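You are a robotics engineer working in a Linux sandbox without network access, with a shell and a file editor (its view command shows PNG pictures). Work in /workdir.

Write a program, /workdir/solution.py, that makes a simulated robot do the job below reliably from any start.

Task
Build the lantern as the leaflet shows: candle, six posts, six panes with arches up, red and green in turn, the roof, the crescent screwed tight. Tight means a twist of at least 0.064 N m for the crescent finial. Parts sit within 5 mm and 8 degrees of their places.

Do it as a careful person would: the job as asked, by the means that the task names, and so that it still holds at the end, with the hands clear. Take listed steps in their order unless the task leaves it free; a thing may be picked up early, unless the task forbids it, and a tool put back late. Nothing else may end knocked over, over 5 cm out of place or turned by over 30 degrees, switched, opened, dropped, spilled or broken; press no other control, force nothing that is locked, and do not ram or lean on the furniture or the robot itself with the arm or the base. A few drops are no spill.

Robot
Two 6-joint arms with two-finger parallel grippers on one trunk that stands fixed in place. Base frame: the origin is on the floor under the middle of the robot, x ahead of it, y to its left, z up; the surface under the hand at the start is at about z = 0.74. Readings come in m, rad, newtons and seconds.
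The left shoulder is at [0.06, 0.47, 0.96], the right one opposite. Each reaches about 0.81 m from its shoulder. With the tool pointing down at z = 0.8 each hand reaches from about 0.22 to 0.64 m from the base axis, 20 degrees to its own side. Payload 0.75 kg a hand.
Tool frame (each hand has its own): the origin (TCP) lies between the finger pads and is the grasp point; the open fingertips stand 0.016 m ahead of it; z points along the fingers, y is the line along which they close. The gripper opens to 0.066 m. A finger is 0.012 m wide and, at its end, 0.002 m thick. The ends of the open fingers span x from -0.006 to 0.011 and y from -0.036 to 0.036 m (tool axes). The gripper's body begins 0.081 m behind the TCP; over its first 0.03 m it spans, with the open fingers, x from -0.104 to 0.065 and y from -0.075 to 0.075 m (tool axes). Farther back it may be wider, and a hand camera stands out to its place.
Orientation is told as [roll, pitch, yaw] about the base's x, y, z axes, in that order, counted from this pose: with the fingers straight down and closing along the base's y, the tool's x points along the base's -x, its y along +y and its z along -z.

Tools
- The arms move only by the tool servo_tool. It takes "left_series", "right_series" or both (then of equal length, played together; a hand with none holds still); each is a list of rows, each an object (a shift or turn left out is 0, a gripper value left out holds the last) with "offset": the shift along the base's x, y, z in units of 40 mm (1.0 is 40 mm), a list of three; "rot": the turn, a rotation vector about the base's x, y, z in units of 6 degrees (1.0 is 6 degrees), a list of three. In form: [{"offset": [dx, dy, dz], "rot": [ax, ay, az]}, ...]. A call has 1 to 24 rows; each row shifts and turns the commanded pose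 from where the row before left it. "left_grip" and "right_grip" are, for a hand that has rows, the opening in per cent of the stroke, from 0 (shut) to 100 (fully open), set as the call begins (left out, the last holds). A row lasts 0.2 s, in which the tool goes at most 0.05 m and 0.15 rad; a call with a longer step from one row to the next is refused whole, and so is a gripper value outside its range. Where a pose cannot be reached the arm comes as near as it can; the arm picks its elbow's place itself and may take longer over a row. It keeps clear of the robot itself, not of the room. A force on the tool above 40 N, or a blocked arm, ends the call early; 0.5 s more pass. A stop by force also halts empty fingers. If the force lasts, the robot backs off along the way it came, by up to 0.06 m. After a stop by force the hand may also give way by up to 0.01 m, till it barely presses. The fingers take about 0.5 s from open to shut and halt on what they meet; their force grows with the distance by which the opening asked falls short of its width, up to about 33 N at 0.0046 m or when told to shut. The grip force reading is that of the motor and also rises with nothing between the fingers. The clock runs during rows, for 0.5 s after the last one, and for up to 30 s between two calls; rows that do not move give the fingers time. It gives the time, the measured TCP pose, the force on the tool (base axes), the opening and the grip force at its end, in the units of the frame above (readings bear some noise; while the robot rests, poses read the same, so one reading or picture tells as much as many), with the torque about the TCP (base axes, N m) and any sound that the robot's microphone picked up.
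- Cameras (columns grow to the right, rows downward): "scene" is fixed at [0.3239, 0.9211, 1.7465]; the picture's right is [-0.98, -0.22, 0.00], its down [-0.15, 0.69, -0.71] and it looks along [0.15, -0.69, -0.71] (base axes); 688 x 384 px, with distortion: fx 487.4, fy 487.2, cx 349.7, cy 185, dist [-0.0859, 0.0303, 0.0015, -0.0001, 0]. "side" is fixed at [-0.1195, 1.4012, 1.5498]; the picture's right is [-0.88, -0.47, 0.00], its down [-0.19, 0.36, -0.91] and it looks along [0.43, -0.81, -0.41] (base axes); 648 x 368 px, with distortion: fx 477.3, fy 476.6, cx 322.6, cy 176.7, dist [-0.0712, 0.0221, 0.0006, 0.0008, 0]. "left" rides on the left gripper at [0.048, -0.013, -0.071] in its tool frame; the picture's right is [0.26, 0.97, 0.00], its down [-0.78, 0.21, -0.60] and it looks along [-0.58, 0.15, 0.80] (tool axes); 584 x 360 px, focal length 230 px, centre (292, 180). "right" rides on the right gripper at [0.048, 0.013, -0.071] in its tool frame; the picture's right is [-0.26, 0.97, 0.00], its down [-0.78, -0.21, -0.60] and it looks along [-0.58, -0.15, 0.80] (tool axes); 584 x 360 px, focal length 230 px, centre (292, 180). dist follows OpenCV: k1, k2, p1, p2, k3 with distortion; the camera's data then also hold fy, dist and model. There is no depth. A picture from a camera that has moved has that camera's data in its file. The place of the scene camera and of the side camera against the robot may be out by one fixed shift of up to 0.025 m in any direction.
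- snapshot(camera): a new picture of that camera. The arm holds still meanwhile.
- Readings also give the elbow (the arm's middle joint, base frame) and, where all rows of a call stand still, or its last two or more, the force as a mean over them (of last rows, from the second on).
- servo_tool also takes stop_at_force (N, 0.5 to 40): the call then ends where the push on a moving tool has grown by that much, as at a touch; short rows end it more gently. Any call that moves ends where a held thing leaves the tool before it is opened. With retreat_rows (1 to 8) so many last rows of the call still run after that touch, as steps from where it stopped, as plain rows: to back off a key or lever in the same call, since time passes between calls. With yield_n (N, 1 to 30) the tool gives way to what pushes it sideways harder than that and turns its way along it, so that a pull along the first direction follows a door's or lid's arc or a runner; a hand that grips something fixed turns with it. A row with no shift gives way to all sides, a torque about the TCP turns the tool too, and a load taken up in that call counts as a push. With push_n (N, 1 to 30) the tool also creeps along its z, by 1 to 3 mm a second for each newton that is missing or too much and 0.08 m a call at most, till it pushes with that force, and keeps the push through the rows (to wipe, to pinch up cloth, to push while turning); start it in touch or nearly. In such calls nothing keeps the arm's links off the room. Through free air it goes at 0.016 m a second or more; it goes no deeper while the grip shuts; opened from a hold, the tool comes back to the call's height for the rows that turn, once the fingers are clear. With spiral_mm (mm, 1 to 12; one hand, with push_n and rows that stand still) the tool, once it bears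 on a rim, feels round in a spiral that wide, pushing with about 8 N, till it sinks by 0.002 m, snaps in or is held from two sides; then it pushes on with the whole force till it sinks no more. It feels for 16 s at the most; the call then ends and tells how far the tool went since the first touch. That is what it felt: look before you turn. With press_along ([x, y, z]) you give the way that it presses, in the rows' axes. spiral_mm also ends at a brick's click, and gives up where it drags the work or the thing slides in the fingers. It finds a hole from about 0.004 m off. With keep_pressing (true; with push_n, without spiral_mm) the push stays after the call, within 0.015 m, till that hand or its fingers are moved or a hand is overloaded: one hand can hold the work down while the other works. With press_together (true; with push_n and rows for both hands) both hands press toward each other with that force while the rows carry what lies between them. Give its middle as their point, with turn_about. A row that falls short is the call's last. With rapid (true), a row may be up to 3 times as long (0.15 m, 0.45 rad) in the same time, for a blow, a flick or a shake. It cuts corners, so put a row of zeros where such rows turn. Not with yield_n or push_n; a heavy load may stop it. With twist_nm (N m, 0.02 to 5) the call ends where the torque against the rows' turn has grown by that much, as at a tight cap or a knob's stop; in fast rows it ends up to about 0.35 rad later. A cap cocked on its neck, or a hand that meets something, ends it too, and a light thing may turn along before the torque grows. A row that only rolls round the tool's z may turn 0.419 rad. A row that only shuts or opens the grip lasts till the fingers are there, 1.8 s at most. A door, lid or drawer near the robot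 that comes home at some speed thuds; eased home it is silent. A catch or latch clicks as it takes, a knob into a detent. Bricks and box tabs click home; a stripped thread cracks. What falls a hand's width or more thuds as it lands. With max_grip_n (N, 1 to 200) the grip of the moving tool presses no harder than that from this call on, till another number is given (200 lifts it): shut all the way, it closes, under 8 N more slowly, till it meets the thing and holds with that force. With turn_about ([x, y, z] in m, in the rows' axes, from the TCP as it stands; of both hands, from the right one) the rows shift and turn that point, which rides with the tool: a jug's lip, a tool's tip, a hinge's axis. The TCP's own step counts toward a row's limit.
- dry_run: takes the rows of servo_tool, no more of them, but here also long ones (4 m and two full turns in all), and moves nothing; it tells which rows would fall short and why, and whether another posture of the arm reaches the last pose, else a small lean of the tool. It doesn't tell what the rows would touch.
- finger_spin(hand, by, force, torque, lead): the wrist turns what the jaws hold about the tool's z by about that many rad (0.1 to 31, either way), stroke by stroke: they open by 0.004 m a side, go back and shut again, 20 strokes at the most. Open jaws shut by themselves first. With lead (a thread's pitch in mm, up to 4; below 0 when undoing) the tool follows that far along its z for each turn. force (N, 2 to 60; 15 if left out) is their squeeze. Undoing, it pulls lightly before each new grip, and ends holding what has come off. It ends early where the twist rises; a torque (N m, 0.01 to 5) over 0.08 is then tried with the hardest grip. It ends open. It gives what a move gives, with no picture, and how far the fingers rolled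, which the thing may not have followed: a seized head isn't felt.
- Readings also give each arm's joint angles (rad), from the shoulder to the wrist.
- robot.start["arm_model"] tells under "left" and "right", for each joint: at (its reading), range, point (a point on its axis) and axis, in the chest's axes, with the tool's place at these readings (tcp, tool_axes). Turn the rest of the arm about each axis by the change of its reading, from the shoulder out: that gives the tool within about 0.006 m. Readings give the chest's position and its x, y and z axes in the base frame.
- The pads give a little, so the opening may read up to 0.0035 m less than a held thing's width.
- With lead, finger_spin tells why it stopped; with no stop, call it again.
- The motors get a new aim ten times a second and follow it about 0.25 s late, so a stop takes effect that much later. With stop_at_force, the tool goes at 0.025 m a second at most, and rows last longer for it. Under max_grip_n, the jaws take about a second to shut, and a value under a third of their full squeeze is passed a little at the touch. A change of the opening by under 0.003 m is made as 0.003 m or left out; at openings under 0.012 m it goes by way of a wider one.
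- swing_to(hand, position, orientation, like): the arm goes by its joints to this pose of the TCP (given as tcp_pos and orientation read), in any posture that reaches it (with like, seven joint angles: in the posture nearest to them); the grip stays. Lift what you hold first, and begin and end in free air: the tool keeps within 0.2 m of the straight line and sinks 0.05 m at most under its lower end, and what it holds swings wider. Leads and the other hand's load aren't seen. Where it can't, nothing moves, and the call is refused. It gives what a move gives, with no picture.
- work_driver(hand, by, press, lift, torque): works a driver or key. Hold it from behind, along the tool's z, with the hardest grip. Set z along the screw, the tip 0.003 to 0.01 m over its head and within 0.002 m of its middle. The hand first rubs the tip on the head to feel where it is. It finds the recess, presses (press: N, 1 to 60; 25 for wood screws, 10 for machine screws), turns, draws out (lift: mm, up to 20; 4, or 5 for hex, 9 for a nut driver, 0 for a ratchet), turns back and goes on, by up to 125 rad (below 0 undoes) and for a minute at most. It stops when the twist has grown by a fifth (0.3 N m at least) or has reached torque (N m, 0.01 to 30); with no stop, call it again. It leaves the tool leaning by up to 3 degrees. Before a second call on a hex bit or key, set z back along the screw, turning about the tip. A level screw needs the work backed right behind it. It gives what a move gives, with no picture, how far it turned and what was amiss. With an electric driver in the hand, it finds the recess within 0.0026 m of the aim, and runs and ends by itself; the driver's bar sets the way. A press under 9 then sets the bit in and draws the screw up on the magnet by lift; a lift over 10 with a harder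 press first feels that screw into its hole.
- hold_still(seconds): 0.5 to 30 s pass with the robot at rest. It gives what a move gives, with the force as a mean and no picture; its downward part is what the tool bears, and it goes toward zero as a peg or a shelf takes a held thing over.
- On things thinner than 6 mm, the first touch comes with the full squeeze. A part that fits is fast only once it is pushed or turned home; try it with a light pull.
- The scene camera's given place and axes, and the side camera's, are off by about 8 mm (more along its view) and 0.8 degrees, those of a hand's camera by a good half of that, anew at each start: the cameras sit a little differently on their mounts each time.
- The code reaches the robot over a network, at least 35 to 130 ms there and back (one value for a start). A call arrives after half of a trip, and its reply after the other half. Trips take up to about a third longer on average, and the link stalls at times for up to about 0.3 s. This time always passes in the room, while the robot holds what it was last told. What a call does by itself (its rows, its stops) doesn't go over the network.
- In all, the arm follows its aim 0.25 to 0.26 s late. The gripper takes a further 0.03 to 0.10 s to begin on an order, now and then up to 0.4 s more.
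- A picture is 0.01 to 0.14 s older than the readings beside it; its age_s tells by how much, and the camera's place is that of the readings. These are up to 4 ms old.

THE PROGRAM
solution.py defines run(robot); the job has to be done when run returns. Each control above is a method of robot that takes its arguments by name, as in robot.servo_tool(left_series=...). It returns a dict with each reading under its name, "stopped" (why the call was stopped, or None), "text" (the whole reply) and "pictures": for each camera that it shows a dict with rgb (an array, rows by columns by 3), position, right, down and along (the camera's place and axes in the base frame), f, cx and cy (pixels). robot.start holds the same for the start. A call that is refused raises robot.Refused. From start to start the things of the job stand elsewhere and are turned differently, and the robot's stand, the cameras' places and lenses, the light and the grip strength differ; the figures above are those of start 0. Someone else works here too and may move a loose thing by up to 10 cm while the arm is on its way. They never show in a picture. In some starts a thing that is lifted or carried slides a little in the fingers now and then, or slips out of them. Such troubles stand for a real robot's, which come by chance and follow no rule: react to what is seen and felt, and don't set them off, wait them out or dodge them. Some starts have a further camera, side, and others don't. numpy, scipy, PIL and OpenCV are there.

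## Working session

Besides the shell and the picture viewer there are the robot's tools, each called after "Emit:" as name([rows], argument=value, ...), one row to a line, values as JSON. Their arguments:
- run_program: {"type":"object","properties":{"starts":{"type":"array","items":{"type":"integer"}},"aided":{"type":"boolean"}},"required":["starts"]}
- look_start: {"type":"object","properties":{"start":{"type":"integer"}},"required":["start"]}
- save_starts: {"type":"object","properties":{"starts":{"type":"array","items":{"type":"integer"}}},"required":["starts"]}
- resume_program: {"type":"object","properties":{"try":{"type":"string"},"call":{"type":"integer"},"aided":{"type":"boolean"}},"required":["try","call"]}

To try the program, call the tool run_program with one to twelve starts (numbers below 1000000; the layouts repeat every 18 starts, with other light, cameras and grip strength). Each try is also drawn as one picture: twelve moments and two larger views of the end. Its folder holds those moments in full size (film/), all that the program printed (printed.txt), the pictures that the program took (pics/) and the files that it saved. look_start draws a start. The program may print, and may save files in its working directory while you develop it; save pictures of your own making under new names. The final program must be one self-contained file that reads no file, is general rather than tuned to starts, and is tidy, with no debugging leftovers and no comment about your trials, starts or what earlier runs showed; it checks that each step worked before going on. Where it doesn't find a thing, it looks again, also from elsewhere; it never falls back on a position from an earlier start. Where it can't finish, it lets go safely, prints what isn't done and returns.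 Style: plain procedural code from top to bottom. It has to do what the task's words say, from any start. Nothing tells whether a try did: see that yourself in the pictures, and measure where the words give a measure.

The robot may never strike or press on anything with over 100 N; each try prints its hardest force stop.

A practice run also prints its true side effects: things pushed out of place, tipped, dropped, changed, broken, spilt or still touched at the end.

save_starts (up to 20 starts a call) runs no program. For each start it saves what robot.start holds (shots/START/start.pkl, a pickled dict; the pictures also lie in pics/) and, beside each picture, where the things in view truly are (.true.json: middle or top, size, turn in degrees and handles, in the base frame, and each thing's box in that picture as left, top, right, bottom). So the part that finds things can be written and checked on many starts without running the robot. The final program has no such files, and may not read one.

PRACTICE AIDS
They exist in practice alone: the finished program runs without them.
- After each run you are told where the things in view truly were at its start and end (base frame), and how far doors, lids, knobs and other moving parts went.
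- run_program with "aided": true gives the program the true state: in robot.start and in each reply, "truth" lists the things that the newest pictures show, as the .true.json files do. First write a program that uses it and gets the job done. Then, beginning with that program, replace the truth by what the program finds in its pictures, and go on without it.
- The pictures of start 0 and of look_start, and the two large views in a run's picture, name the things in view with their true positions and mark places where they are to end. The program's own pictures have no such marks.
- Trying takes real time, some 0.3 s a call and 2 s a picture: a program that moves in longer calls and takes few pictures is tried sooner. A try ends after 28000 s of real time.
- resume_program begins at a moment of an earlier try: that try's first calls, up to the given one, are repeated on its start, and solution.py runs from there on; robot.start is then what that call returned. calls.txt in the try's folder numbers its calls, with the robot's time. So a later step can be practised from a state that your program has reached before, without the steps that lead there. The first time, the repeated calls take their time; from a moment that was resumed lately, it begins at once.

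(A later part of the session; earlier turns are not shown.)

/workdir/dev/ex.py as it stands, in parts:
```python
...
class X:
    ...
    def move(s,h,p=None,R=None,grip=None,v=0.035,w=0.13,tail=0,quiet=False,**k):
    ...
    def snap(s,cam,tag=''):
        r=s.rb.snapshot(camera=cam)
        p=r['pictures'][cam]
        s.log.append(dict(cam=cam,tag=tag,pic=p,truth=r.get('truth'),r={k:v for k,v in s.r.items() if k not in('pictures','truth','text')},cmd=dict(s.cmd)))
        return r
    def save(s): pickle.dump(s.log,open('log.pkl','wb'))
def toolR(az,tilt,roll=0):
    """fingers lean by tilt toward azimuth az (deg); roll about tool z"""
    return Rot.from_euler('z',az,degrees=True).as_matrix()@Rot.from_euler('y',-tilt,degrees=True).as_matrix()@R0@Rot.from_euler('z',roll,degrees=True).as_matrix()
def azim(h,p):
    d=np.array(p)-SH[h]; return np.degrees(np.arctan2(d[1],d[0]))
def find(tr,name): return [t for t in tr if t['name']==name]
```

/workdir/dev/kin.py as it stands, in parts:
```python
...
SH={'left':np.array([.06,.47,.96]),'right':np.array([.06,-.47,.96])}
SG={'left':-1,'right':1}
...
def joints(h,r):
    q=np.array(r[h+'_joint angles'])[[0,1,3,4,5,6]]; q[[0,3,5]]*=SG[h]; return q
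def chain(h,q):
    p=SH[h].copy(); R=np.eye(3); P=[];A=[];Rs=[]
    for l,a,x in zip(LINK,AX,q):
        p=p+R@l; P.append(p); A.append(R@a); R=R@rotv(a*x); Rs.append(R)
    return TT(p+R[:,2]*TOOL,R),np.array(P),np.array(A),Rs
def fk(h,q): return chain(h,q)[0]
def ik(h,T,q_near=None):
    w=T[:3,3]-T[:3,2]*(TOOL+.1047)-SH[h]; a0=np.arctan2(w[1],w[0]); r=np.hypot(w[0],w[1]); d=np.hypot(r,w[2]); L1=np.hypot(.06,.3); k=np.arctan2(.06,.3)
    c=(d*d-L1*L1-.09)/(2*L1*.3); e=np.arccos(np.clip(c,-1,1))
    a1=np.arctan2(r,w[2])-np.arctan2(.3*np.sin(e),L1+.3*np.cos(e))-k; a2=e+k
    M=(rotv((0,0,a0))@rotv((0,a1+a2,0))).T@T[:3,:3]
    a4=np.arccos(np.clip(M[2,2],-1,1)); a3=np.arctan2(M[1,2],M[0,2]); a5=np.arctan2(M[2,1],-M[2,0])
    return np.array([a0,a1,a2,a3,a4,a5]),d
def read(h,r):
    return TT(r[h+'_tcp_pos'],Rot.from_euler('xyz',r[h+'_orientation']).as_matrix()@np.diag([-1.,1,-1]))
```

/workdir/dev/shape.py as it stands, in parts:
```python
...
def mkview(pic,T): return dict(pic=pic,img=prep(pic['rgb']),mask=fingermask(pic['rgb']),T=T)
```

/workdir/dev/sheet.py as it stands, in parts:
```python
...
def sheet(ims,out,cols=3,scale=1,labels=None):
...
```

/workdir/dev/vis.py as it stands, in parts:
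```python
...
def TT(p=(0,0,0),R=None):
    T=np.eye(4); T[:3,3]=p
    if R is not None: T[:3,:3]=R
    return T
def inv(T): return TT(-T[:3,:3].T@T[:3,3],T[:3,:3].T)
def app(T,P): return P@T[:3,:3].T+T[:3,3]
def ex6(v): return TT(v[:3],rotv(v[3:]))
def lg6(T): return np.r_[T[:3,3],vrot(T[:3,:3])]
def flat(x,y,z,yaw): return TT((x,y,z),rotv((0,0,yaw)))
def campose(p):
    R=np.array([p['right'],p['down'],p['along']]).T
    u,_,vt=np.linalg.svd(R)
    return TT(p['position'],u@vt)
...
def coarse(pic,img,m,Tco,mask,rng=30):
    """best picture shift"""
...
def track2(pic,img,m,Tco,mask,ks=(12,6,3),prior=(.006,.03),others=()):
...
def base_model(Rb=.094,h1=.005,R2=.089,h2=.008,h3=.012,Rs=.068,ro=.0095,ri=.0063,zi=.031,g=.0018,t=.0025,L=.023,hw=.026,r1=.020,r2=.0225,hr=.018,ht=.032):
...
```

Emit:
run_program(starts=[7,9,3], aided=true)

```text
start 7: the program ran to its end; ended at 513 s after 401 calls; force stops 0; side effects: none; picture: runs/004_start7/film.png
truly, at the start (base frame, m): lantern base middle [0.472, -0.009, 0.768], turned -90.0 degrees; battery candle middle [0.278, 0.038, 0.785], turned -101.0 degrees; brass post middle [0.297, 0.28, 0.817], turned -90.0 degrees; red pane middle [0.33, -0.207, 0.816], turned -90.0 degrees; brass post middle [0.297, 0.22, 0.817], turned -90.0 degrees; green pane middle [0.405, -0.207, 0.816], turned -90.0 degrees; brass post middle [0.297, 0.16, 0.817], turned -90.0 degrees; red pane middle [0.48, -0.207, 0.816], turned -90.0 degrees; brass post middle [0.357, 0.28, 0.817], turned -90.0 degrees; green pane middle [0.33, -0.292, 0.816], turned -90.0 degrees; brass post middle [0.357, 0.22, 0.817], turned -90.0 degrees; red pane middle [0.405, -0.292, 0.816], turned -90.0 degrees; brass post middle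 [0.357, 0.16, 0.817], turned -90.0 degrees; green pane middle [0.48, -0.292, 0.816], turned -90.0 degrees; lantern roof middle [0.533, 0.205, 0.796], turned 100.0 degrees; crescent finial middle [0.339, -0.109, 0.761], turned -47.0 degrees
truly, at the end (base frame, m): lantern base middle [0.472, -0.009, 0.768], turned -90.0 degrees; battery candle middle [0.278, 0.038, 0.785], turned -101.0 degrees; brass post middle [0.297, 0.28, 0.817], turned -90.0 degrees; red pane middle [0.33, -0.207, 0.816], turned -90.0 degrees; brass post middle [0.297, 0.22, 0.817], turned -90.0 degrees; green pane middle [0.405, -0.207, 0.816], turned -90.0 degrees; brass post middle [0.297, 0.16, 0.817], turned -90.0 degrees; red pane middle [0.48, -0.207, 0.816], turned -90.0 degrees; brass post middle [0.357, 0.28, 0.817], turned -90.0 degrees; green pane middle [0.33, -0.292, 0.816], turned -90.0 degrees; brass post middle [0.357, 0.22, 0.817], turned -90.0 degrees; red pane middle [0.405, -0.292, 0.816], turned -90.0 degrees; brass post middle [0.357, 0.16, 0.817], turned -90.0 degrees; green pane middle [0.48, -0.292, 0.816], turned -90.0 degrees; lantern roof middle [0.533, 0.205, 0.796], turned 100.0 degrees; crescent finial middle [0.339, -0.109, 0.761], turned -47.0 degrees
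1.478]
right cmd [ 0.3335 -0.0664  0.9626] err mm [-2.3894 -3.6497 -1.4511] deg [-0.6939  1.3896  0.1188] F [-6.7, -11.3, -3.8] w 0.066 q [0.948, 0.278, 0.0, 1.562, 0.075, 1.03, -0.824]
right cmd [ 0.4857 -0.206   1.0267] err mm [ -3.6384   1.6746 -12.5696] deg [-1.3211  3.3663  0.327 ] F [-2.3, -0.4, -5.6] w 0.066 q [0.567, 0.199, 0.0, 1.532, -0.014, 0.972, -0.974]
right cmd [ 0.4869 -0.0372  0.932 ] err mm [-1.5928 -2.5109 -2.025 ] deg [-0.2377  1.5027  0.3465] F [-12.9, -15.4, -2.6] w 0.066 q [0.855, 0.728, 0.0, 0.937, -0.213, 1.168, -0.234]
right cmd [ 0.5462 -0.1433  0.9996] err mm [ -3.8654   0.1962 -17.161 ] deg [-2.1176  2.9449  0.0028] F [0.7, 1.3, -2.5] w 0.066 q [0.541, 0.716, 0.0, 0.763, 0.162, 1.454, -2.265]
right cmd [ 0.3174 -0.1147  1.0033] err mm [-1.4772  0.3075 -6.7063] deg [-1.2314  1.9751  0.0524] F [7.1, 8.6, 0.8] w 0.066 q [0.958, 0.07, 0.0, 1.735, -0.028, 1.0, -0.473]
right cmd [ 0.2572 -0.1312  0.9832] err mm [-0.1835 -1.5014 -3.1328] deg [-0.7925  0.9435  0.0478] F [7.3, 9.0, 1.4] w 0.066 q [1.037, -0.019, 0.0, 1.887, 0.01, 1.023, 0.532]
right cmd [ 0.2776 -0.1182  0.9895] err mm [-1.4352 -1.6849 -3.1544] deg [-0.9402  1.1848  0.0182] F [5.2, 10.6, 2.5] w 0.066 q [1.155, -0.077, 0.0, 2.021, -0.429, 0.744, 0.822]
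right cmd [ 0.3206 -0.0365  1.0047] err mm [-2.4246 -3.045   0.4638] deg [-0.7766 -0.4093 -0.128 ] F [-3.3, -12.8, -4.1] w 0.066 q [1.185, 0.262, 0.0, 1.501, -0.459, 1.058, 2.442]
right cmd [ 0.4078 -0.1251  1.0081] err mm [-4.5026 -1.917   0.9751] deg [-0.0956 -0.0063 -0.1622] F [-12.5, -12.4, -6.9] w 0.066 q [0.798, 0.482, 0.0, 1.054, -0.03, 1.637, 1.299]
right cmd [ 0.3827 -0.0901  1.037 ] err mm [  0.4537   2.1734 -13.4591] deg [-1.992   1.0806 -0.1203] F [12.1, 14.0, 4.8] w 0.066 q [0.84, 0.461, 0.0, 1.044, 0.073, 1.566, 1.894]
right cmd [ 0.3786 -0.0485  1.0198] err mm [-1.767   1.7942 -2.0941] deg [-0.7886  0.0762 -0.1028] F [6.8, 8.9, 5.1] w 0.066 q [0.955, 0.461, 0.0, 1.077, -0.072, 1.393, 1.939]
right cmd [ 0.3375 -0.1355  1.0332] err mm [ 0.2523  1.0171 -5.024 ] deg [-0.8862  1.6318 -0.294 ] F [9.0, 9.0, 1.7] w 0.066 q [0.717, 0.061, 0.0, 1.674, 0.4, 1.134, 0.143]
right cmd [ 0.3549 -0.051   1.0115] err mm [-3.4973 -3.6685 -0.7982] deg [-0.1934  1.2378 -0.0154] F [-6.8, -8.6, -2.7] w 0.066 q [0.869, 0.272, 0.0, 1.435, 0.262, 1.082, -0.11]
right cmd [ 0.2252 -0.0972  0.9367] err mm [-1.3398 -1.3997 -2.5227] deg [-0.8017  0.8186  0.1652] F [5.8, 9.6, -0.5] w 0.066 q [1.11, -0.007, 0.0, 2.089, 0.161, 0.616, 0.833]

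start 9: the program ran to its end; ended at 472 s after 391 calls; force stops 0; side effects: none; picture: runs/004_start9/film.png
truly, at the start (base frame, m): lantern base middle [0.475, 0.027, 0.768], turned -90.0 degrees; battery candle middle [0.361, 0.122, 0.785], turned -178.0 degrees; brass post middle [0.302, 0.318, 0.817], turned -90.0 degrees; red pane middle [0.332, -0.17, 0.816], turned -90.0 degrees; brass post middle [0.302, 0.258, 0.817], turned -90.0 degrees; green pane middle [0.407, -0.17, 0.816], turned -90.0 degrees; brass post middle [0.301, 0.198, 0.817], turned -90.0 degrees; red pane middle [0.482, -0.171, 0.816], turned -90.0 degrees; brass post middle [0.362, 0.318, 0.817], turned -90.0 degrees; green pane middle [0.331, -0.255, 0.816], turned -90.0 degrees; brass post middle [0.362, 0.258, 0.817], turned -90.0 degrees; red pane middle [0.406, -0.255, 0.816], turned -90.0 degrees; brass post middle [0.361, 0.198, 0.817], turned -90.0 degrees; green pane middle [0.481, -0.256, 0.816], turned -90.0 degrees; lantern roof middle [0.481, 0.287, 0.796], turned -180.0 degrees; crescent finial middle [0.401, -0.098, 0.761], turned -168.0 degrees
truly, at the end (base frame, m): lantern base middle [0.475, 0.027, 0.768], turned -90.0 degrees; battery candle middle [0.361, 0.122, 0.785], turned -178.0 degrees; brass post middle [0.302, 0.318, 0.817], turned -90.0 degrees; red pane middle [0.332, -0.17, 0.816], turned -90.0 degrees; brass post middle [0.302, 0.258, 0.817], turned -90.0 degrees; green pane middle [0.407, -0.17, 0.816], turned -90.0 degrees; brass post middle [0.301, 0.198, 0.817], turned -90.0 degrees; red pane middle [0.482, -0.171, 0.816], turned -90.0 degrees; brass post middle [0.362, 0.318, 0.817], turned -90.0 degrees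; green pane middle [0.331, -0.255, 0.816], turned -90.0 degrees; brass post middle [0.362, 0.258, 0.817], turned -90.0 degrees; red pane middle [0.406, -0.255, 0.816], turned -90.0 degrees; brass post middle [0.361, 0.198, 0.817], turned -90.0 degrees; green pane middle [0.481, -0.256, 0.816], turned -90.0 degrees; lantern roof middle [0.481, 0.287, 0.796], turned -180.0 degrees; crescent finial middle [0.401, -0.098, 0.761], turned -168.0 degrees
ht cmd [ 0.3174 -0.1147  1.0033] err mm [ 0.3228  0.8075 -9.6063] deg [-1.3987  2.0973  0.4842] F [7.5, 9.8, 0.9] w 0.0661 q [0.953, 0.079, 0.0, 1.735, -0.023, 0.997, -0.485]
right cmd [ 0.3042 -0.029   0.9341] err mm [ 0.0513 -4.3141  0.5784] deg [0.0016 0.4962 0.3662] F [-5.1, -10.2, -2.1] w 0.0661 q [1.063, 0.445, 0.0, 1.37, -0.007, 1.194, 0.11]
right cmd [ 0.2776 -0.1182  0.9895] err mm [-0.8352 -1.9849 -6.4544] deg [-1.0087  0.9341  0.1778] F [3.7, 9.2, -0.3] w 0.0661 q [1.154, -0.075, 0.0, 2.032, -0.438, 0.73, 0.827]
right cmd [ 0.3206 -0.0365  1.0047] err mm [-0.2246 -3.245   0.6638] deg [-0.5997 -0.6399 -0.2226] F [-3.5, -10.7, -2.6] w 0.0661 q [1.18, 0.262, 0.0, 1.501, -0.461, 1.052, 2.44]
right cmd [ 0.3786 -0.0485  1.0198] err mm [-1.667  -0.1058  0.3059] deg [-0.8817 -0.6062 -0.2821] F [-8.9, -11.6, -4.6] w 0.0661 q [0.956, 0.45, 0.0, 1.086, -0.082, 1.388, 1.944]
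right cmd [ 0.3549 -0.051   1.0115] err mm [  0.5027   1.5315 -15.6982] deg [-1.2582  2.0218 -0.008 ] F [9.3, 10.9, 1.1] w 0.0661 q [0.869, 0.316, 0.0, 1.415, 0.26, 1.08, -0.112]
right cmd [ 0.2252 -0.0972  0.9367] err mm [ 0.8602  0.1003 -5.8227] deg [-0.8985  0.6919  0.0284] F [6.1, 9.4, -1.8] w 0.0661 q [1.107, 0.005, 0.0, 2.086, 0.161, 0.607, 0.831]
right cmd [ 0.364  -0.0522  0.9361] err mm [-3.2622 -3.1281 -0.2856] deg [ 0.0997  0.4967 -0.2779] F [-8.9, -7.0, -0.3] w 0.0661 q [0.735, 0.419, 0.0, 1.531, 0.667, 1.031, -0.183]
right cmd [ 0.4979 -0.1617  0.9597] err mm [-2.1708  1.616   0.5092] deg [ 0.2204  1.7874 -0.1081] F [-16.1, -10.7, -4.4] w 0.0661 q [0.597, 0.752, 0.0, 0.749, 0.056, 1.707, -1.091]
right cmd [0.3271 0.014  1.0583] err mm [  2.9134   1.0873 -24.6773] deg [-2.2176  1.9948  0.2837] F [5.6, 7.7, -0.1] w 0.0661 q [1.038, 0.62, 0.0, 0.75, 0.066, 1.578, 0.236]
right cmd [ 0.2784 -0.1716  0.9357] err mm [-1.5079  0.2235 -3.9115] deg [-0.8749  1.8428  0.1921] F [5.8, 8.3, -0.8] w 0.0661 q [0.864, -0.084, 0.0, 2.173, 0.234, 0.686, -0.202]
right cmd [ 0.3592 -0.1141  0.9718] err mm [-0.7379 -1.3964  1.9573] deg [-0.1245  1.6462 -0.1434] F [-6.4, -8.7, -2.8] w 0.0661 q [0.878, 0.29, 0.0, 1.48, -0.019, 1.239, -0.766]
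right cmd [ 0.4472 -0.1772  0.9415] err mm [ -3.3149  -0.2594 -12.0889] deg [-1.7589  2.9809  0.0918] F [8.8, 9.2, -1.9] w 0.0661 q [0.719, 0.237, 0.0, 1.78, -0.257, 0.709, -1.436]
right cmd [ 0.4472 -0.1142  0.972 ] err mm [-2.7419 -2.792   1.3552] deg [-0.583   1.5814 -0.0531] F [-6.6, -8.9, -2.3] w 0.0661 q [0.843, 0.34, 0.0, 1.468, -0.321, 0.979, -1.051]

start 3: the program ran to its end; ended at 472 s after 384 calls; force stops 0; side effects: none; picture: runs/004_start3/film.png
truly, at the start (base frame, m): lantern base middle [0.483, -0.008, 0.768], turned -91.0 degrees; battery candle middle [0.309, 0.048, 0.785], turned 37.0 degrees; brass post middle [0.312, 0.284, 0.817], turned -91.0 degrees; red pane middle [0.339, -0.203, 0.816], turned -91.0 degrees; brass post middle [0.311, 0.224, 0.817], turned -91.0 degrees; green pane middle [0.414, -0.204, 0.816], turned -91.0 degrees; brass post middle [0.31, 0.164, 0.817], turned -91.0 degrees; red pane middle [0.489, -0.205, 0.816], turned -91.0 degrees; brass post middle [0.372, 0.284, 0.817], turned -91.0 degrees; green pane middle [0.338, -0.288, 0.816], turned -91.0 degrees; brass post middle [0.371, 0.224, 0.817], turned -91.0 degrees; red pane middle [0.413, -0.289, 0.816], turned -91.0 degrees; brass post middle [0.37, 0.164, 0.817], turned -91.0 degrees; green pane middle [0.488, -0.29, 0.816], turned -91.0 degrees; lantern roof middle [0.544, 0.173, 0.796], turned -180.0 degrees; crescent finial middle [0.412, -0.135, 0.761], turned 14.0 degrees
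truly, at the end (base frame, m): lantern base middle [0.483, -0.008, 0.768], turned -91.0 degrees; battery candle middle [0.309, 0.048, 0.785], turned 37.0 degrees; brass post middle [0.312, 0.284, 0.817], turned -91.0 degrees; red pane middle [0.339, -0.203, 0.816], turned -91.0 degrees; brass post middle [0.311, 0.224, 0.817], turned -91.0 degrees; green pane middle [0.414, -0.204, 0.816], turned -91.0 degrees; brass post middle [0.31, 0.164, 0.817], turned -91.0 degrees; red pane middle [0.489, -0.205, 0.816], turned -91.0 degrees; brass post middle [0.372, 0.284, 0.817], turned -91.0 degrees; green pane middle [0.338, -0.288, 0.816], turned -91.0 degrees; brass post middle [0.371, 0.224, 0.817], turned -91.0 degrees; red pane middle [0.413, -0.289, 0.816], turned -91.0 degrees; brass post middle [0.37, 0.164, 0.817], turned -91.0 degrees; green pane middle [0.488, -0.29, 0.816], turned -91.0 degrees; lantern roof middle [0.544, 0.173, 0.796], turned -180.0 degrees; crescent finial middle [0.412, -0.135, 0.761], turned 14.0 degrees

right cmd [ 0.3375 -0.1355  1.0332] err mm [-0.9477  3.9171 -7.224 ] deg [-0.4683  1.3775 -0.1804] F [9.1, 9.5, 2.7] w 0.0661 q [0.724, 0.063, 0.0, 1.682, 0.405, 1.115, 0.138]
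right cmd [ 0.3549 -0.051   1.0115] err mm [-3.5973 -1.0685  1.3018] deg [ 0.1309  1.1701 -0.2941] F [-7.8, -9.2, -3.3] w 0.0661 q [0.873, 0.274, 0.0, 1.426, 0.26, 1.08, -0.103]
right cmd [ 0.2252 -0.0972  0.9367] err mm [ 0.6602 -0.8997 -6.9227] deg [-0.6318  0.3798 -0.2168] F [5.4, 9.1, -0.9] w 0.0661 q [1.11, 0.002, 0.0, 2.098, 0.15, 0.592, 0.845]
right cmd [ 0.4979 -0.1617  0.9597] err mm [-3.9708  2.916  -0.2908] deg [ 0.3514  1.6868 -0.3376] F [-17.3, -11.3, -4.7] w 0.0661 q [0.6, 0.745, 0.0, 0.766, 0.058, 1.695, -1.082]
right cmd [0.3271 0.014  1.0583] err mm [  0.9134   4.7873 -20.0773] deg [-1.847   1.6365  0.1686] F [6.4, 10.1, 0.8] w 0.0661 q [1.047, 0.628, 0.0, 0.721, 0.063, 1.59, 0.246]
right cmd [ 0.2784 -0.1716  0.9357] err mm [-5.0079  3.6235 -3.3115] deg [-0.2916  1.5636  0.4936] F [6.0, 7.8, -0.5] w 0.0661 q [0.878, -0.089, 0.0, 2.178, 0.234, 0.675, -0.194]
right cmd [ 0.3592 -0.1141  0.9718] err mm [-2.8379  0.0036  3.1573] deg [ 0.3322  1.6844 -0.1368] F [-7.3, -10.8, -3.5] w 0.0661 q [0.881, 0.283, 0.0, 1.484, -0.014, 1.236, -0.764]
right cmd [ 0.4472 -0.1772  0.9415] err mm [-4.0149  3.0406 -9.6889] deg [-1.5861  3.4959 -0.1163] F [10.4, 8.8, 0.5] w 0.0661 q [0.724, 0.239, 0.0, 1.765, -0.244, 0.726, -1.436]
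right cmd [ 0.4472 -0.1142  0.972 ] err mm [-3.3419  0.608   1.7552] deg [-0.5322  1.731   0.3375] F [-7.9, -9.8, -2.7] w 0.0661 q [0.846, 0.346, 0.0, 1.456, -0.316, 0.984, -1.054]
right cmd [ 0.472  -0.0483  1.0008] err mm [-3.3689  2.0421 -0.4461] deg [-0.2507 -0.137  -0.3258] F [-8.2, -5.9, -1.6] w 0.0661 q [0.696, 0.737, 0.0, 0.691, 0.321, 1.492, 0.963]
right cmd [ 0.2724 -0.1917  0.95  ] err mm [-2.0956 -0.4037 -1.3284] deg [-0.3707  1.0612 -0.0525] F [6.3, 8.7, 0.4] w 0.0661 q [1.028, -0.141, 0.0, 2.157, -0.25, 0.834, 0.391]
right cmd [ 0.2693 -0.113   0.9219] err mm [-2.568  -1.5115  3.9146] deg [ 0.8114  0.8014 -0.0499] F [-3.6, -9.1, -1.2] w 0.0661 q [1.18, 0.155, 0.0, 1.873, -0.342, 0.97, 0.237]
right cmd [ 0.3684 -0.0639  0.9877] err mm [-5.8024  0.0719  0.8114] deg [-1.2124 -0.793  -0.0446] F [-8.8, -8.2, -2.5] w 0.0661 q [0.817, 0.284, 0.0, 1.504, 0.349, 1.014, 1.56]
right cmd [ 0.4268 -0.125   0.949 ] err mm [-3.8858 -0.6277  2.0132] deg [-1.3146  1.8375 -0.1929] F [-7.8, -8.5, -1.2] w 0.0661 q [0.771, 0.408, 0.0, 1.377, -0.033, 1.189, -2.026]
```

```bash
ls /workdir/runs; ls -la --time-style=full-iso /workdir/runs/*/log.pkl
```

```text
002_start0
003_start7
004_start3
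004_start7
004_start9
-rw-r--r-- 1 agent agent 13963580 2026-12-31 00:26:39.073376832 +0000 /workdir/runs/003_start7/log.pkl
-rw-r--r-- 1 agent agent 57122976 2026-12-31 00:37:46.005404962 +0000 /workdir/runs/004_start3/log.pkl
-rw-r--r-- 1 agent agent 57122976 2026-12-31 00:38:09.085405935 +0000 /workdir/runs/004_start7/log.pkl
-rw-r--r-- 1 agent agent 57122976 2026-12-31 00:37:46.474352938 +0000 /workdir/runs/004_start9/log.pkl
```

```bash
cd /workdir/dev; sed -i 's/def base_model(.*/def base_model(Rb=.094,h1=.0045,R2=.089,h2=.0075,h3=.012,Rs=.068,ro=.0096,ri=.006,zi=.031,g=.0016,t=.003,L=.023,hw=.0255,r1=.020,r2=.0222,hr=.0172,ht=.0316):/' vis.py; cat > t4.py <<'E'
from shape import *; from kin import *; import pickle,time,sys
m=base_model()
for run in sys.argv[1:]:
    log=pickle.load(open(f'/workdir/runs/{run}/log.pkl','rb')); out=[]
    b=[t for e in log for t in e['truth'] if t['name']=='lantern base'][0]; W=flat(*b['centre'][:2],.752,np.radians(b['yaw']))
    for e in log:
        pic=e['pic']; v=mkview(pic,inv(campose(pic))@W); T0=v['T']
        try:
            T=coarse(pic,v['img'],m,v['T'],v['mask']); T,r=track2(pic,v['img'],m,T,v['mask'])
        except Exception as ex: print(ex); continue
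        out.append(dict(h=e['cam'],T=T,H=r['H'],n=len(r['d']),w=r['w'].mean(),r=e['r'],cmd=e['cmd'],cam=campose(pic),W=W))
    print(run,np.round([o['w'] for o in out],2))
    pickle.dump(out,open(f'/workdir/tmp/{run}.pkl','wb'))
E
export OMP_NUM_THREADS=1; python3 t4.py 004_start7 004_start3 & python3 t4.py 004_start9; wait
```

```text
004_start9 [0.81 0.81 0.8  0.79 0.79 0.8  0.81 0.78 0.77 0.79 0.78 0.79 0.78 0.72 0.77 0.79 0.8  0.77 0.81 0.79 0.79 0.81 0.79 0.81 0.81 0.8  0.77 0.82 0.81 0.81 0.8  0.81 0.82 0.79 0.8  0.78 0.8  0.8  0.82
 0.79 0.8  0.78 0.8  0.79 0.81 0.83 0.8  0.83 0.82 0.81 0.84 0.82 0.83 0.84 0.84 0.82 0.84 0.8  0.83 0.84 0.81 0.81 0.84 0.81 0.83 0.82 0.82 0.84 0.84 0.84 0.84 0.83 0.83 0.83 0.81 0.84 0.83 0.83
 0.83 0.81 0.8  0.83 0.82 0.83 0.84 0.81 0.82 0.83 0.82 0.84]
004_start7 [0.8  0.8  0.8  0.8  0.8  0.82 0.78 0.78 0.8  0.81 0.81 0.78 0.77 0.78 0.8  0.77 0.8  0.76 0.81 0.81 0.8  0.79 0.8  0.79 0.8  0.8  0.78 0.83 0.8  0.79 0.82 0.81 0.79 0.8  0.77 0.8  0.81 0.77 0.78
 0.78 0.8  0.81 0.81 0.77 0.79 0.82 0.8  0.79 0.82 0.79 0.83 0.63 0.81 0.8  0.78 0.83 0.81 0.8  0.83 0.81 0.77 0.82 0.8  0.8  0.81 0.82 0.81 0.83 0.82 0.83 0.81 0.82 0.82 0.82 0.82 0.71 0.82 0.77
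 0.82 0.83 0.83 0.83 0.83 0.8  0.81 0.78 0.77 0.82 0.81 0.82]
004_start3 [0.71 0.76 0.72 0.72 0.73 0.71 0.7  0.64 0.68 0.69 0.72 0.72 0.71 0.71 0.71 0.71 0.73 0.72 0.76 0.72 0.72 0.71 0.72 0.7  0.74 0.72 0.76 0.75 0.69 0.71 0.71 0.7  0.71 0.71 0.7  0.7  0.7  0.74 0.71
 0.74 0.73 0.7  0.7  0.75 0.75 0.82 0.81 0.81 0.82 0.81 0.81 0.82 0.8  0.8  0.82 0.8  0.82 0.81 0.81 0.81 0.82 0.82 0.81 0.82 0.82 0.82 0.78 0.81 0.83 0.82 0.83 0.82 0.83 0.82 0.8  0.81 0.82 0.81
 0.82 0.81 0.82 0.8  0.81 0.83 0.83 0.8  0.81 0.81 0.79 0.8 ]
```

```bash
cd /workdir/dev; cat > t5.py <<'E'
from kin import *; import pickle,sys
from scipy.optimize import least_squares
def mount(h):
    s=SG[h]; r=np.array([-.2563*s,.9666,0]); a=np.array([-.5767,-.153*s,.8025]); a/=np.linalg.norm(a); r-=a*(r@a); r/=np.linalg.norm(r)
    return TT((.048,.0127*s,-.0707),np.array([r,np.cross(a,r),a]).T)
def grav(h,q):
    T,P,A,Rs=chain(h,q); g=np.array([0,0,-1.])
    pts=[(P[1]+P[2])/2,P[2]*.4+P[4]*.6,P[4],T[:3,3]-T[:3,2]*.11-T[:3,0]*.01]; ms=[.8,.6,.2,.9]; first=[1,3,4,5]
    return np.array([sum(m*np.cross(p-P[j],g)@A[j] for m,p,f in zip(ms,pts,first) if j<=f)*9.81 for j in range(6)])
for run in ['004_start7','004_start9','004_start3']:
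  D=pickle.load(open(f'/workdir/tmp/{run}.pkl','rb'))
  for h in SH:
    O=[o for o in D if o['h']==h]; O=[o for o in O if o['w']>np.median([o['w'] for o in O])-.05]
    for src in ['cam']:
      for o in O:
        o['q']=joints(h,o['r']) if src=='q' else ik(h,read(h,o['r']) if src=='tcp' else o['cam']@inv(mount(h)))[0]; o['g']=grav(h,o['q']); o['e']=ik(h,TT(*o['cmd'][h]))[0]-o['q']
      def res(x,use):
        out=[]
        for o in O:
            q=o['q']+x[:6]+use[0]*x[6:12]*o['g']+use[1]*x[21:27]*o['e']
            T=fk(h,q)@mount(h)@ex6(x[12:18]); W=o['W']@flat(x[18],x[19],0,x[20])
            E=inv(T)@W@inv(o['T']); e=lg6(E); c=o['T'][:3,3]
            out.append(np.r_[app(E,c)-c,e[3:]])
        return np.array(out)
      for use in [(0,0),(1,0),(1,1)]:
        wt=np.array([1/.0005,1/.0005,1/.001,1/.004,1/.004,1/.003]); pr=np.r_[[1/.1]*6,[1/.1]*6,[1/.01]*3,[1/.02]*3,1/.0005,1/.0005,1/.006,[1]*6]
        s=least_squares(lambda x:np.r_[(res(x,use)*wt).ravel(),x*pr],np.zeros(27),loss='soft_l1'); x=s.x; r=res(x,use)
        print(run,h,src,use,'mad',(np.median(abs(r),0)*1.48e3).round(2),'\n    b',(x[:6]*1e3).round(1),'c',(x[6:12]*1e3).round(1),'m',(x[12:18]*1e3).round(1),'e',x[21:].round(2))
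E
python3 t5.py
```

```text
004_start7 left cam (0, 0) mad [0.24 0.22 0.49 3.6  2.45 1.77] 
    b [  8.1  -0.5   1.3 -10.6  18.   31.3] c [ 0. -0.  0.  0.  0.  0.] m [ 1.6  5.2  7.9 11.9 -1.   0.4] e [0. 0. 0. 0. 0. 0.]
004_start7 left cam (1, 0) mad [0.18 0.24 0.43 3.97 2.48 2.01] 
    b [  8.1   2.2  -2.  -10.6  18.5  31.3] c [ 0.  -0.1  0.6 -2.4 -4.3 -0.7] m [ 1.7  5.4  7.4 11.8 -1.   0.4] e [0. 0. 0. 0. 0. 0.]
004_start7 left cam (1, 1) mad [0.23 0.2  0.42 3.42 2.39 2.06] 
    b [  8.1   1.8  -1.7 -10.5  18.   31.7] c [-0.  -0.1  0.5 -3.1 -3.9  7.7] m [ 1.6  5.4  7.4 12.1 -0.5  0.7] e [-0.01 -0.02 -0.02 -0.03 -0.03 -0.  ]
004_start7 right cam (0, 0) mad [0.22 0.3  0.5  2.81 2.91 1.69] 
    b [-18.7  -4.8   3.7  38.9  15.7  56.1] c [-0. -0.  0. -0.  0. -0.] m [ 1.5  1.4 -2.9 -7.5 -6.  -2.2] e [0. 0. 0. 0. 0. 0.]
004_start7 right cam (1, 0) mad [0.24 0.26 0.46 2.98 2.51 1.55] 
    b [-18.6  -7.7   1.2  39.   15.8  56.3] c [ 0.   0.1  1.   2.5 -0.6  4.1] m [ 1.6  1.2 -2.7 -7.6 -5.9 -2.2] e [0. 0. 0. 0. 0. 0.]
004_start7 right cam (1, 1) mad [0.15 0.3  0.47 2.95 2.36 1.48] 
    b [-18.5  -8.7   1.5  39.   15.9  56.2] c [-0.   0.2  1.   2.4 -0.5  9.1] m [ 1.5  1.1 -2.6 -7.6 -6.2 -2.4] e [-0.02 -0.01 -0.   -0.03 -0.01 -0.01]
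004_start9 left cam (0, 0) mad [0.28 0.26 0.52 3.05 2.2  2.01] 
    b [ 10.8  -1.2   2.4 -24.4  -2.1  66.7] c [-0. -0. -0.  0.  0.  0.] m [1.  2.3 0.4 6.9 3.1 5. ] e [0. 0. 0. 0. 0. 0.]
004_start9 left cam (1, 0) mad [0.23 0.3  0.56 2.73 2.21 1.35] 
    b [ 10.8  -0.5   3.  -24.4  -2.2  66.8] c [ 0.   0.  -0.1 -3.  -4.1  6.2] m [ 1.   2.6 -0.1  7.1  3.1  5. ] e [0. 0. 0. 0. 0. 0.]
004_start9 left cam (1, 1) mad [0.27 0.29 0.52 2.62 2.19 1.42] 
    b [ 10.8  -0.5   3.2 -24.4  -2.5  66.8] c [ 0.   0.  -0.1 -3.1 -3.9 10.8] m [ 1.   2.6 -0.1  7.1  3.3  5.1] e [-0.01 -0.   -0.02 -0.01 -0.02  0.  ]
004_start9 right cam (0, 0) mad [0.29 0.19 0.68 2.73 2.6  1.53] 
    b [-13.5  -1.6   5.5  -0.6  34.6 -11.9] c [ 0.  0. -0.  0. -0.  0.] m [-1.7 -1.5 -3.4  1.8 -1.2 -1.1] e [0. 0. 0. 0. 0. 0.]
004_start9 right cam (1, 0) mad [0.3  0.18 0.6  2.63 2.63 1.55] 
    b [-13.6  -4.6   8.   -0.6  34.1 -12. ] c [-0.   0.2 -0.3  1.1  2.1 -0.3] m [-1.7 -1.7 -3.2  1.9 -1.2 -1.1] e [0. 0. 0. 0. 0. 0.]
004_start9 right cam (1, 1) mad [0.31 0.2  0.61 2.49 2.7  1.72] 
    b [-13.4  -3.6   6.8  -0.7  34.7 -11.9] c [ 0.   0.1 -0.2  1.6  1.9 -5.4] m [-1.6 -1.7 -3.1  1.8 -1.2 -1.1] e [-0.07 -0.01 -0.01 -0.02 -0.   -0.04]
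004_start3 left cam (0, 0) mad [0.27 0.4  0.77 5.07 4.36 3.27] 
    b [ 3.5  2.9 -5.5 -5.6 15.4 11.3] c [ 0.  0. -0. -0. -0. -0.] m [  3.6  -1.  -11.2   6.5   1.4   0.7] e [0. 0. 0. 0. 0. 0.]
004_start3 left cam (1, 0) mad [0.28 0.38 0.71 4.73 4.03 2.88] 
    b [ 3.5 -1.5 -2.6 -5.6 14.9 11.3] c [-0.   0.3 -0.1  0.8 -0.6  5.2] m [  3.6  -1.1 -11.1   6.6   1.3   0.7] e [0. 0. 0. 0. 0. 0.]
004_start3 left cam (1, 1) mad [0.27 0.36 0.56 4.76 3.9  2.65] 
    b [ 3.4 -1.6 -2.4 -5.6 14.8 11.4] c [ 0.   0.3 -0.1  0.9 -0.4 13.9] m [  3.5  -1.1 -10.9   6.7   1.4   0.8] e [-0.05 -0.   -0.02 -0.02 -0.02 -0.  ]
004_start3 right cam (0, 0) mad [0.44 0.36 0.49 5.9  2.92 2.62] 
    b [  2.6   0.2  -3.9   2.9 -25.7  22.9] c [ 0.  0. -0.  0.  0.  0.] m [-4.6  0.4  7.2 -2.5 -1.7  0.9] e [0. 0. 0. 0. 0. 0.]
004_start3 right cam (1, 0) mad [0.38 0.35 0.43 4.94 2.55 2.86] 
    b [  3.9  -9.1  -9.3   3.1 -25.9  23.3] c [ 0.   0.4  2.7  6.4 -1.5 13.8] m [-4.6 -0.1  7.9 -2.3 -1.6  1. ] e [0. 0. 0. 0. 0. 0.]
004_start3 right cam (1, 1) mad [0.35 0.42 0.46 4.72 2.53 2.38] 
    b [  4.  -10.2  -8.5   3.1 -26.2  23.4] c [ 0.   0.5  2.7  6.2 -1.6 28.7] m [-4.6 -0.1  8.  -2.4 -1.7  0.9] e [-0.04 -0.01  0.   -0.01 -0.01  0.03]
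```

```bash
cd /workdir; cat >> dev/ex.py <<'E'
def jmove(x,h,p,R,zmin=0,tail=2,**k):
    import kin
    q,d=kin.ik(h,kin.TT(p,R)); q0=kin.ik(h,kin.TT(*x.cmd[h]))[0]; m=int(np.ceil(abs(q-q0).max()/.6))
    if d>.6: print('far',d)
    for i in range(1,m+1):
        T=kin.fk(h,q0+(q-q0)*i/m)
        if i<m: T[2,3]=max(T[2,3],zmin)
        x.move(h,T[:3,3],T[:3,:3],tail=tail*(i==m),quiet=True,**k)
E
cat > solution.py <<'E'
import sys; sys.path.insert(0,'/workdir/dev')
from ex import *
import kin
def run(robot):
    x=X(robot); tr=robot.start['truth']; rng=np.random.default_rng(1)
    B=np.array(find(tr,'lantern base')[0]['centre']); rec=[]
    def note(h,tag): rec.append(dict(h=h,tag=tag,cmd=x.cmd[h],r={k:v for k,v in x.r.items() if k not in('pictures','truth','text')}))
    for h in('left','right'):
        s=1 if h=='left' else -1
        p=np.array([.42,s*.1,.97]); R=toolR(azim(h,p),10,20)
        jmove(x,h,p,R); q0=kin.ik(h,kin.TT(p,R))[0]; note(h,'0')
        for t in [.5,.5,1,2,4,8]:
            x.r=robot.hold_still(seconds=t); note(h,'hold')
        A=np.array([.03,.04,-.05,.06,.06,.06])
        for a in list(np.arange(1,9)/8)+list(1-np.arange(1,17)/8)+list(-1+np.arange(1,17)/8):
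            T=kin.fk(h,q0+a*A); x.move(h,T[:3,3],T[:3,:3],quiet=True); note(h,'stair')
        for a in [-1,1,0,-.5,.5,-1,-.2]:
            T=kin.fk(h,q0+a*A); x.move(h,T[:3,3],T[:3,:3],quiet=True); note(h,'jump')
            for t in [.5,1,2]:
                x.r=robot.hold_still(seconds=t); note(h,'hold')
        jmove(x,h,[.25,s*.35,1.08],toolR(0,0))
    pickle.dump(rec,open('rec.pkl','wb'))
    def view(h,T,az,tilt,roll,d,tag):
        R=toolR(az,tilt,roll)
        p=np.array(T)-R@np.array([0.048,0,-0.071])-d*(R@np.array([-0.34,0,0.94]))
        jmove(x,h,p,R); x.snap(h,tag)
    C=np.array(find(tr,'battery candle')[0]['centre']); RF=np.array(find(tr,'lantern roof')[0]['centre']); F=np.array(find(tr,'crescent finial')[0]['centre'])
    PO=np.mean([t['centre'] for t in find(tr,'brass post')],0); PA=np.mean([t['centre'] for t in find(tr,'red pane')+find(tr,'green pane')],0)
    for h in('left','right'):
        s=1 if h=='left' else -1
        for roll in(-120,-60,0,60,120):
            view(h,B,azim(h,B),20,roll,.3,'base')
        for T,tag,ds in ([(PO,'posts',(.3,.2)),(RF,'roof',(.28,.19)),(C,'candle',(.25,.16))] if s>0 else [(PA,'panes',(.3,.2)),(F,'fin',(.25,.16))]):
            for tilt,roll in((10,-140),(10,-70),(5,0),(30,0),(10,70),(10,140)):
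                if tilt>20 and tag in('candle','fin'): continue
                for d in ds+ds[:1]:
                    view(h,T,azim(h,T),tilt,roll,d,tag)
                x.log.pop()
        jmove(x,h,[.25,s*.35,1.08],toolR(0,0))
    x.save()
E
```

```text
(no output)
```

Emit:
run_program(starts=[5,10], aided=true)

```text
start 5: the program ran to its end; ended at 531 s after 439 calls; force stops 0; side effects: none; picture: runs/005_start5/film.png
truly, at the start (base frame, m): lantern base middle [0.528, 0.005, 0.768], turned -177.0 degrees; battery candle middle [0.381, 0.125, 0.785], turned 152.0 degrees; brass post middle [0.345, 0.34, 0.817], turned -90.0 degrees; red pane middle [0.378, -0.148, 0.816], turned -90.0 degrees; brass post middle [0.345, 0.28, 0.817], turned -90.0 degrees; green pane middle [0.453, -0.148, 0.816], turned -90.0 degrees; brass post middle [0.345, 0.22, 0.817], turned -90.0 degrees; red pane middle [0.528, -0.147, 0.816], turned -90.0 degrees; brass post middle [0.405, 0.34, 0.817], turned -90.0 degrees; green pane middle [0.378, -0.233, 0.816], turned -90.0 degrees; brass post middle [0.405, 0.28, 0.817], turned -90.0 degrees; red pane middle [0.453, -0.233, 0.816], turned -90.0 degrees; brass post middle [0.405, 0.22, 0.817], turned -90.0 degrees; green pane middle [0.528, -0.232, 0.816], turned -90.0 degrees; lantern roof middle [0.547, 0.25, 0.796], turned 97.0 degrees; crescent finial middle [0.351, -0.035, 0.761], turned 48.0 degrees
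truly, at the end (base frame, m): lantern base middle [0.528, 0.005, 0.768], turned -177.0 degrees; battery candle middle [0.381, 0.125, 0.785], turned 152.0 degrees; brass post middle [0.345, 0.34, 0.817], turned -90.0 degrees; red pane middle [0.378, -0.148, 0.816], turned -90.0 degrees; brass post middle [0.345, 0.28, 0.817], turned -90.0 degrees; green pane middle [0.453, -0.148, 0.816], turned -90.0 degrees; brass post middle [0.345, 0.22, 0.817], turned -90.0 degrees; red pane middle [0.528, -0.147, 0.816], turned -90.0 degrees; brass post middle [0.405, 0.34, 0.817], turned -90.0 degrees; green pane middle [0.378, -0.233, 0.816], turned -90.0 degrees; brass post middle [0.405, 0.28, 0.817], turned -90.0 degrees; red pane middle [0.453, -0.233, 0.816], turned -90.0 degrees; brass post middle [0.405, 0.22, 0.817], turned -90.0 degrees; green pane middle [0.528, -0.232, 0.816], turned -90.0 degrees; lantern roof middle [0.547, 0.25, 0.796], turned 97.0 degrees; crescent finial middle [0.351, -0.035, 0.761], turned 48.0 degrees

start 10: the program ran to its end; ended at 529 s after 440 calls; force stops 0; side effects: none; picture: runs/005_start10/film.png
truly, at the start (base frame, m): lantern base middle [0.49, 0.054, 0.768], turned 165.0 degrees; battery candle middle [0.273, 0.184, 0.785], turned -42.0 degrees; brass post middle [0.303, 0.385, 0.817], turned -91.0 degrees; red pane middle [0.332, -0.103, 0.816], turned -91.0 degrees; brass post middle [0.303, 0.325, 0.817], turned -91.0 degrees; green pane middle [0.407, -0.104, 0.816], turned -91.0 degrees; brass post middle [0.302, 0.265, 0.817], turned -91.0 degrees; red pane middle [0.482, -0.104, 0.816], turned -91.0 degrees; brass post middle [0.363, 0.384, 0.817], turned -91.0 degrees; green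 pane middle [0.331, -0.188, 0.816], turned -91.0 degrees; brass post middle [0.363, 0.324, 0.817], turned -91.0 degrees; red pane middle [0.406, -0.189, 0.816], turned -91.0 degrees; brass post middle [0.362, 0.264, 0.817], turned -91.0 degrees; green pane middle [0.481, -0.189, 0.816], turned -91.0 degrees; lantern roof middle [0.548, 0.421, 0.796], turned 17.0 degrees; crescent finial middle [0.32, 0.035, 0.779], turned -91.0 degrees
truly, at the end (base frame, m): lantern base middle [0.49, 0.054, 0.768], turned 165.0 degrees; battery candle middle [0.273, 0.184, 0.785], turned -42.0 degrees; brass post middle [0.303, 0.385, 0.817], turned -91.0 degrees; red pane middle [0.332, -0.103, 0.816], turned -91.0 degrees; brass post middle [0.303, 0.325, 0.817], turned -91.0 degrees; green pane middle [0.407, -0.104, 0.816], turned -91.0 degrees; brass post middle [0.302, 0.265, 0.817], turned -91.0 degrees; red pane middle [0.482, -0.104, 0.816], turned -91.0 degrees; brass post middle [0.363, 0.384, 0.817], turned -91.0 degrees; green pane middle [0.331, -0.188, 0.816], turned -91.0 degrees; brass post middle [0.363, 0.324, 0.817], turned -91.0 degrees; red pane middle [0.406, -0.189, 0.816], turned -91.0 degrees; brass post middle [0.362, 0.264, 0.817], turned -91.0 degrees; green pane middle [0.481, -0.189, 0.816], turned -91.0 degrees; lantern roof middle [0.548, 0.421, 0.796], turned 17.0 degrees; crescent finial middle [0.32, 0.035, 0.779], turned -91.0 degrees
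far 0.6001264908865154
far 0.6001264908865154
```

```bash
cd /workdir/dev; cat > plot.py <<'E'
import cv2,numpy as np
COL=[(200,0,0),(0,150,0),(0,0,220),(200,120,0),(160,0,160),(0,150,150),(0,0,0)]
def plot(curves,title='',W=600,H=330,dots=True):
    im=np.full((H,W,3),255,np.uint8); X=np.concatenate([np.ravel(c[0]) for c in curves]); Y=np.concatenate([np.ravel(c[1]) for c in curves])
    x0,x1,y0,y1=X.min(),X.max()+1e-9,Y.min(),Y.max()+1e-9
    f=lambda x,y:(int(45+(x-x0)/(x1-x0)*(W-55)),int(H-22-(y-y0)/(y1-y0)*(H-45)))
    def ticks(a,b):
        s=10**np.floor(np.log10((b-a)/3)); s*=[1,2,5][int((b-a)/s>8)+int((b-a)/s>16)]; return np.arange(np.ceil(a/s),b/s)*s
    for t in ticks(x0,x1): cv2.line(im,f(t,y0),f(t,y1),(220,)*3); cv2.putText(im,'%g'%t,(f(t,y0)[0]-8,H-6),0,.38,0)
    for t in ticks(y0,y1): cv2.line(im,f(x0,t),f(x1,t),(220,)*3); cv2.putText(im,'%g'%t,(2,f(x0,t)[1]+4),0,.38,0)
    for k,c in enumerate(curves):
        P=[f(a,b) for a,b in zip(c[0],c[1])]
        if len(c)<3: cv2.polylines(im,[np.array(P)],0,COL[k%7],1,cv2.LINE_AA)
        if dots:
            for p in P: cv2.circle(im,p,2,COL[k%7],-1)
    cv2.putText(im,title,(60,14),0,.45,0); return im
E
cat > t6.py <<'E'
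from kin import *; import pickle; from plot import plot; from sheet import sheet
rec=pickle.load(open('/workdir/runs/005_start5/rec.pkl','rb')); ims=[]
R=[r for r in rec if r['h']=='left']; h='left'
qc=np.array([ik(h,TT(*r['cmd']))[0] for r in R]); q=np.array([joints(h,r['r']) for r in R]); t=[r['r']['time_s'] for r in R]
for j in range(6): ims.append(plot([(t,(qc[:,j]-qc[0,j])*1e3),(t,(q[:,j]-qc[0,j])*1e3)],f'joint {j} red cmd, green read',W=900))
sheet(ims,'/workdir/tmp/a.png',2)
E
python3 t6.py
```

```text
(no output)
```

View /workdir/tmp/a.png

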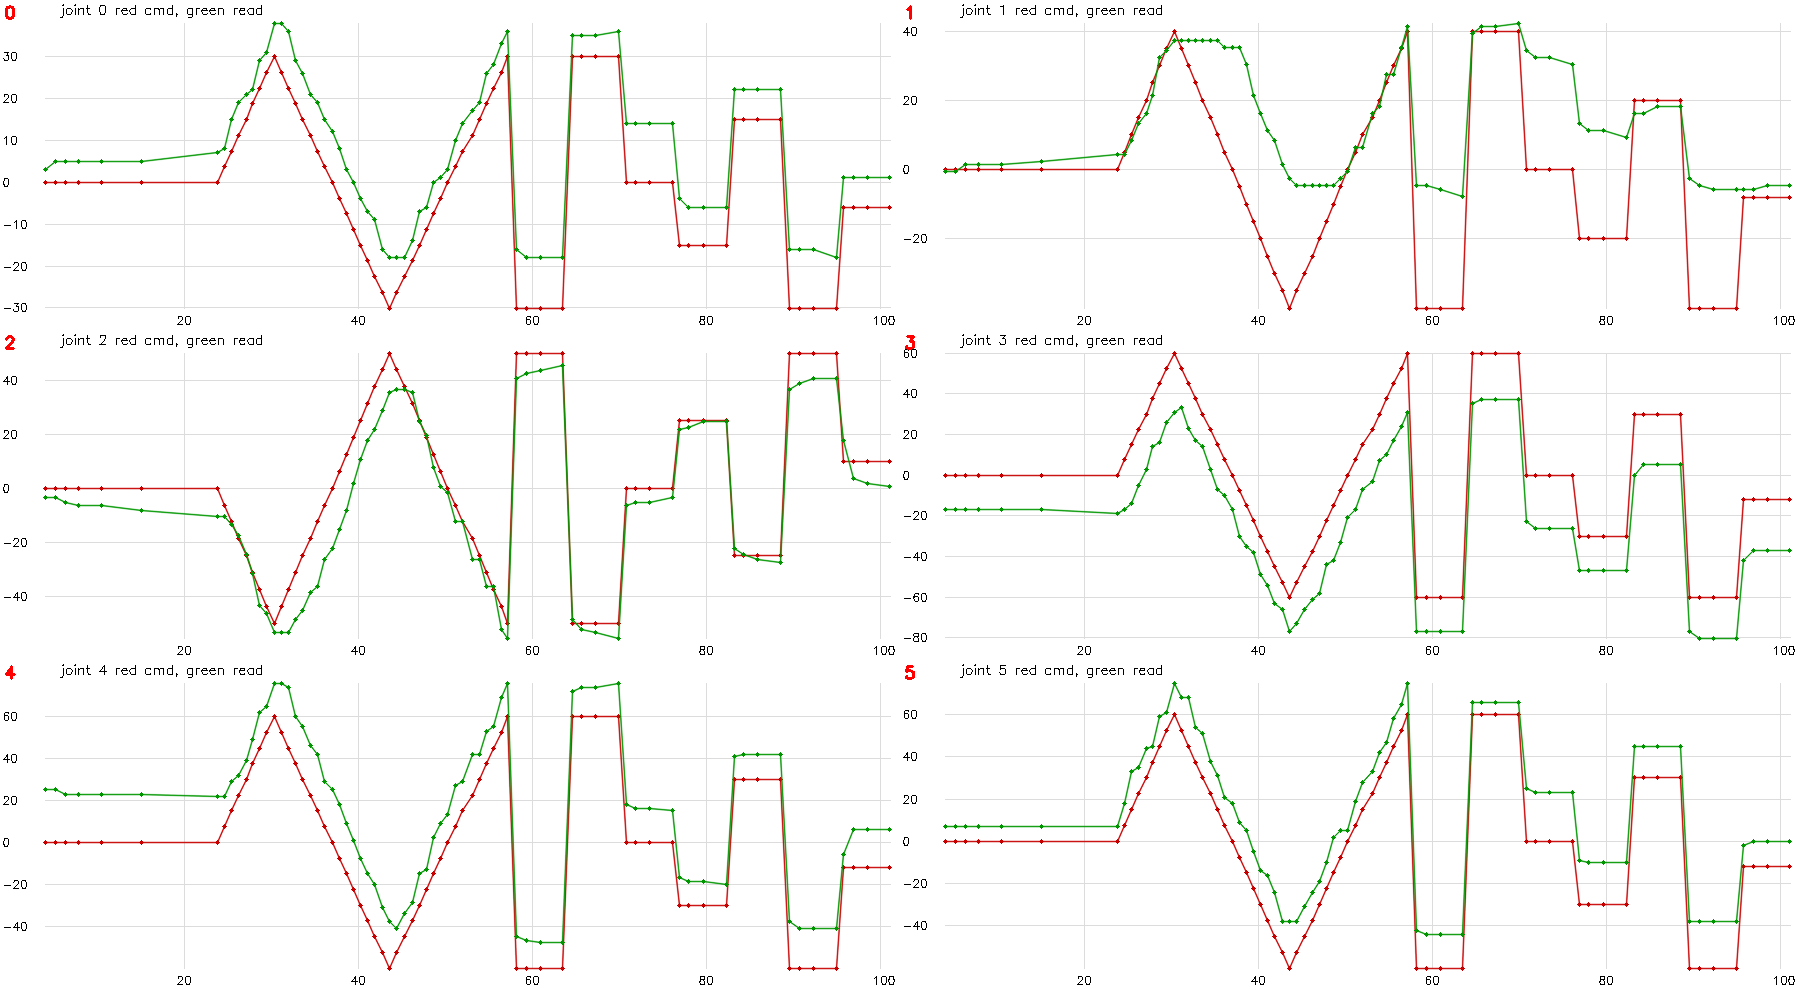

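```bash
cd /workdir/dev; cat > t6.py <<'E'
from kin import *; import pickle; from plot import plot; from sheet import sheet
ims=[]
for j in range(6):
  C=[]
  for run in('5','10'):
    rec=pickle.load(open(f'/workdir/runs/005_start{run}/rec.pkl','rb'))
    for h in SH:
      R=[r for r in rec if r['h']==h]
      qc=np.array([ik(h,TT(*r['cmd']))[0] for r in R]); q=np.array([ik(h,read(h,r['r']))[0] for r in R]); t=np.array([r['r']['time_s'] for r in R]); t-=t[0]
      e=(qc-q)[:,j]*1e3
      C.append((t[7:],(e-e[7:47].mean())[7:]))
  ims.append(plot(C,f'joint {j} cmd-read',W=900,H=300))
sheet(ims,'/workdir/tmp/a.png',2)
E
python3 t6.py; python3 - <<'E'
import pickle; from sheet import sheet
log=pickle.load(open('/workdir/runs/005_start5/log.pkl','rb'))
print([(i,e['tag']) for i,e in enumerate(log) if i==0 or log[i-1]['tag']!=e['tag']],len(log))
idx=[6,10,12,24,32,34,45,47,49,51,53,55]
sheet([log[i]['pic']['rgb'] for i in idx],'/workdir/tmp/b.png',3,1.1,idx)
E
```

```text
[(0, 'base'), (5, 'posts'), (17, 'roof'), (29, 'candle'), (39, 'base'), (44, 'panes'), (56, 'fin')] 66
```

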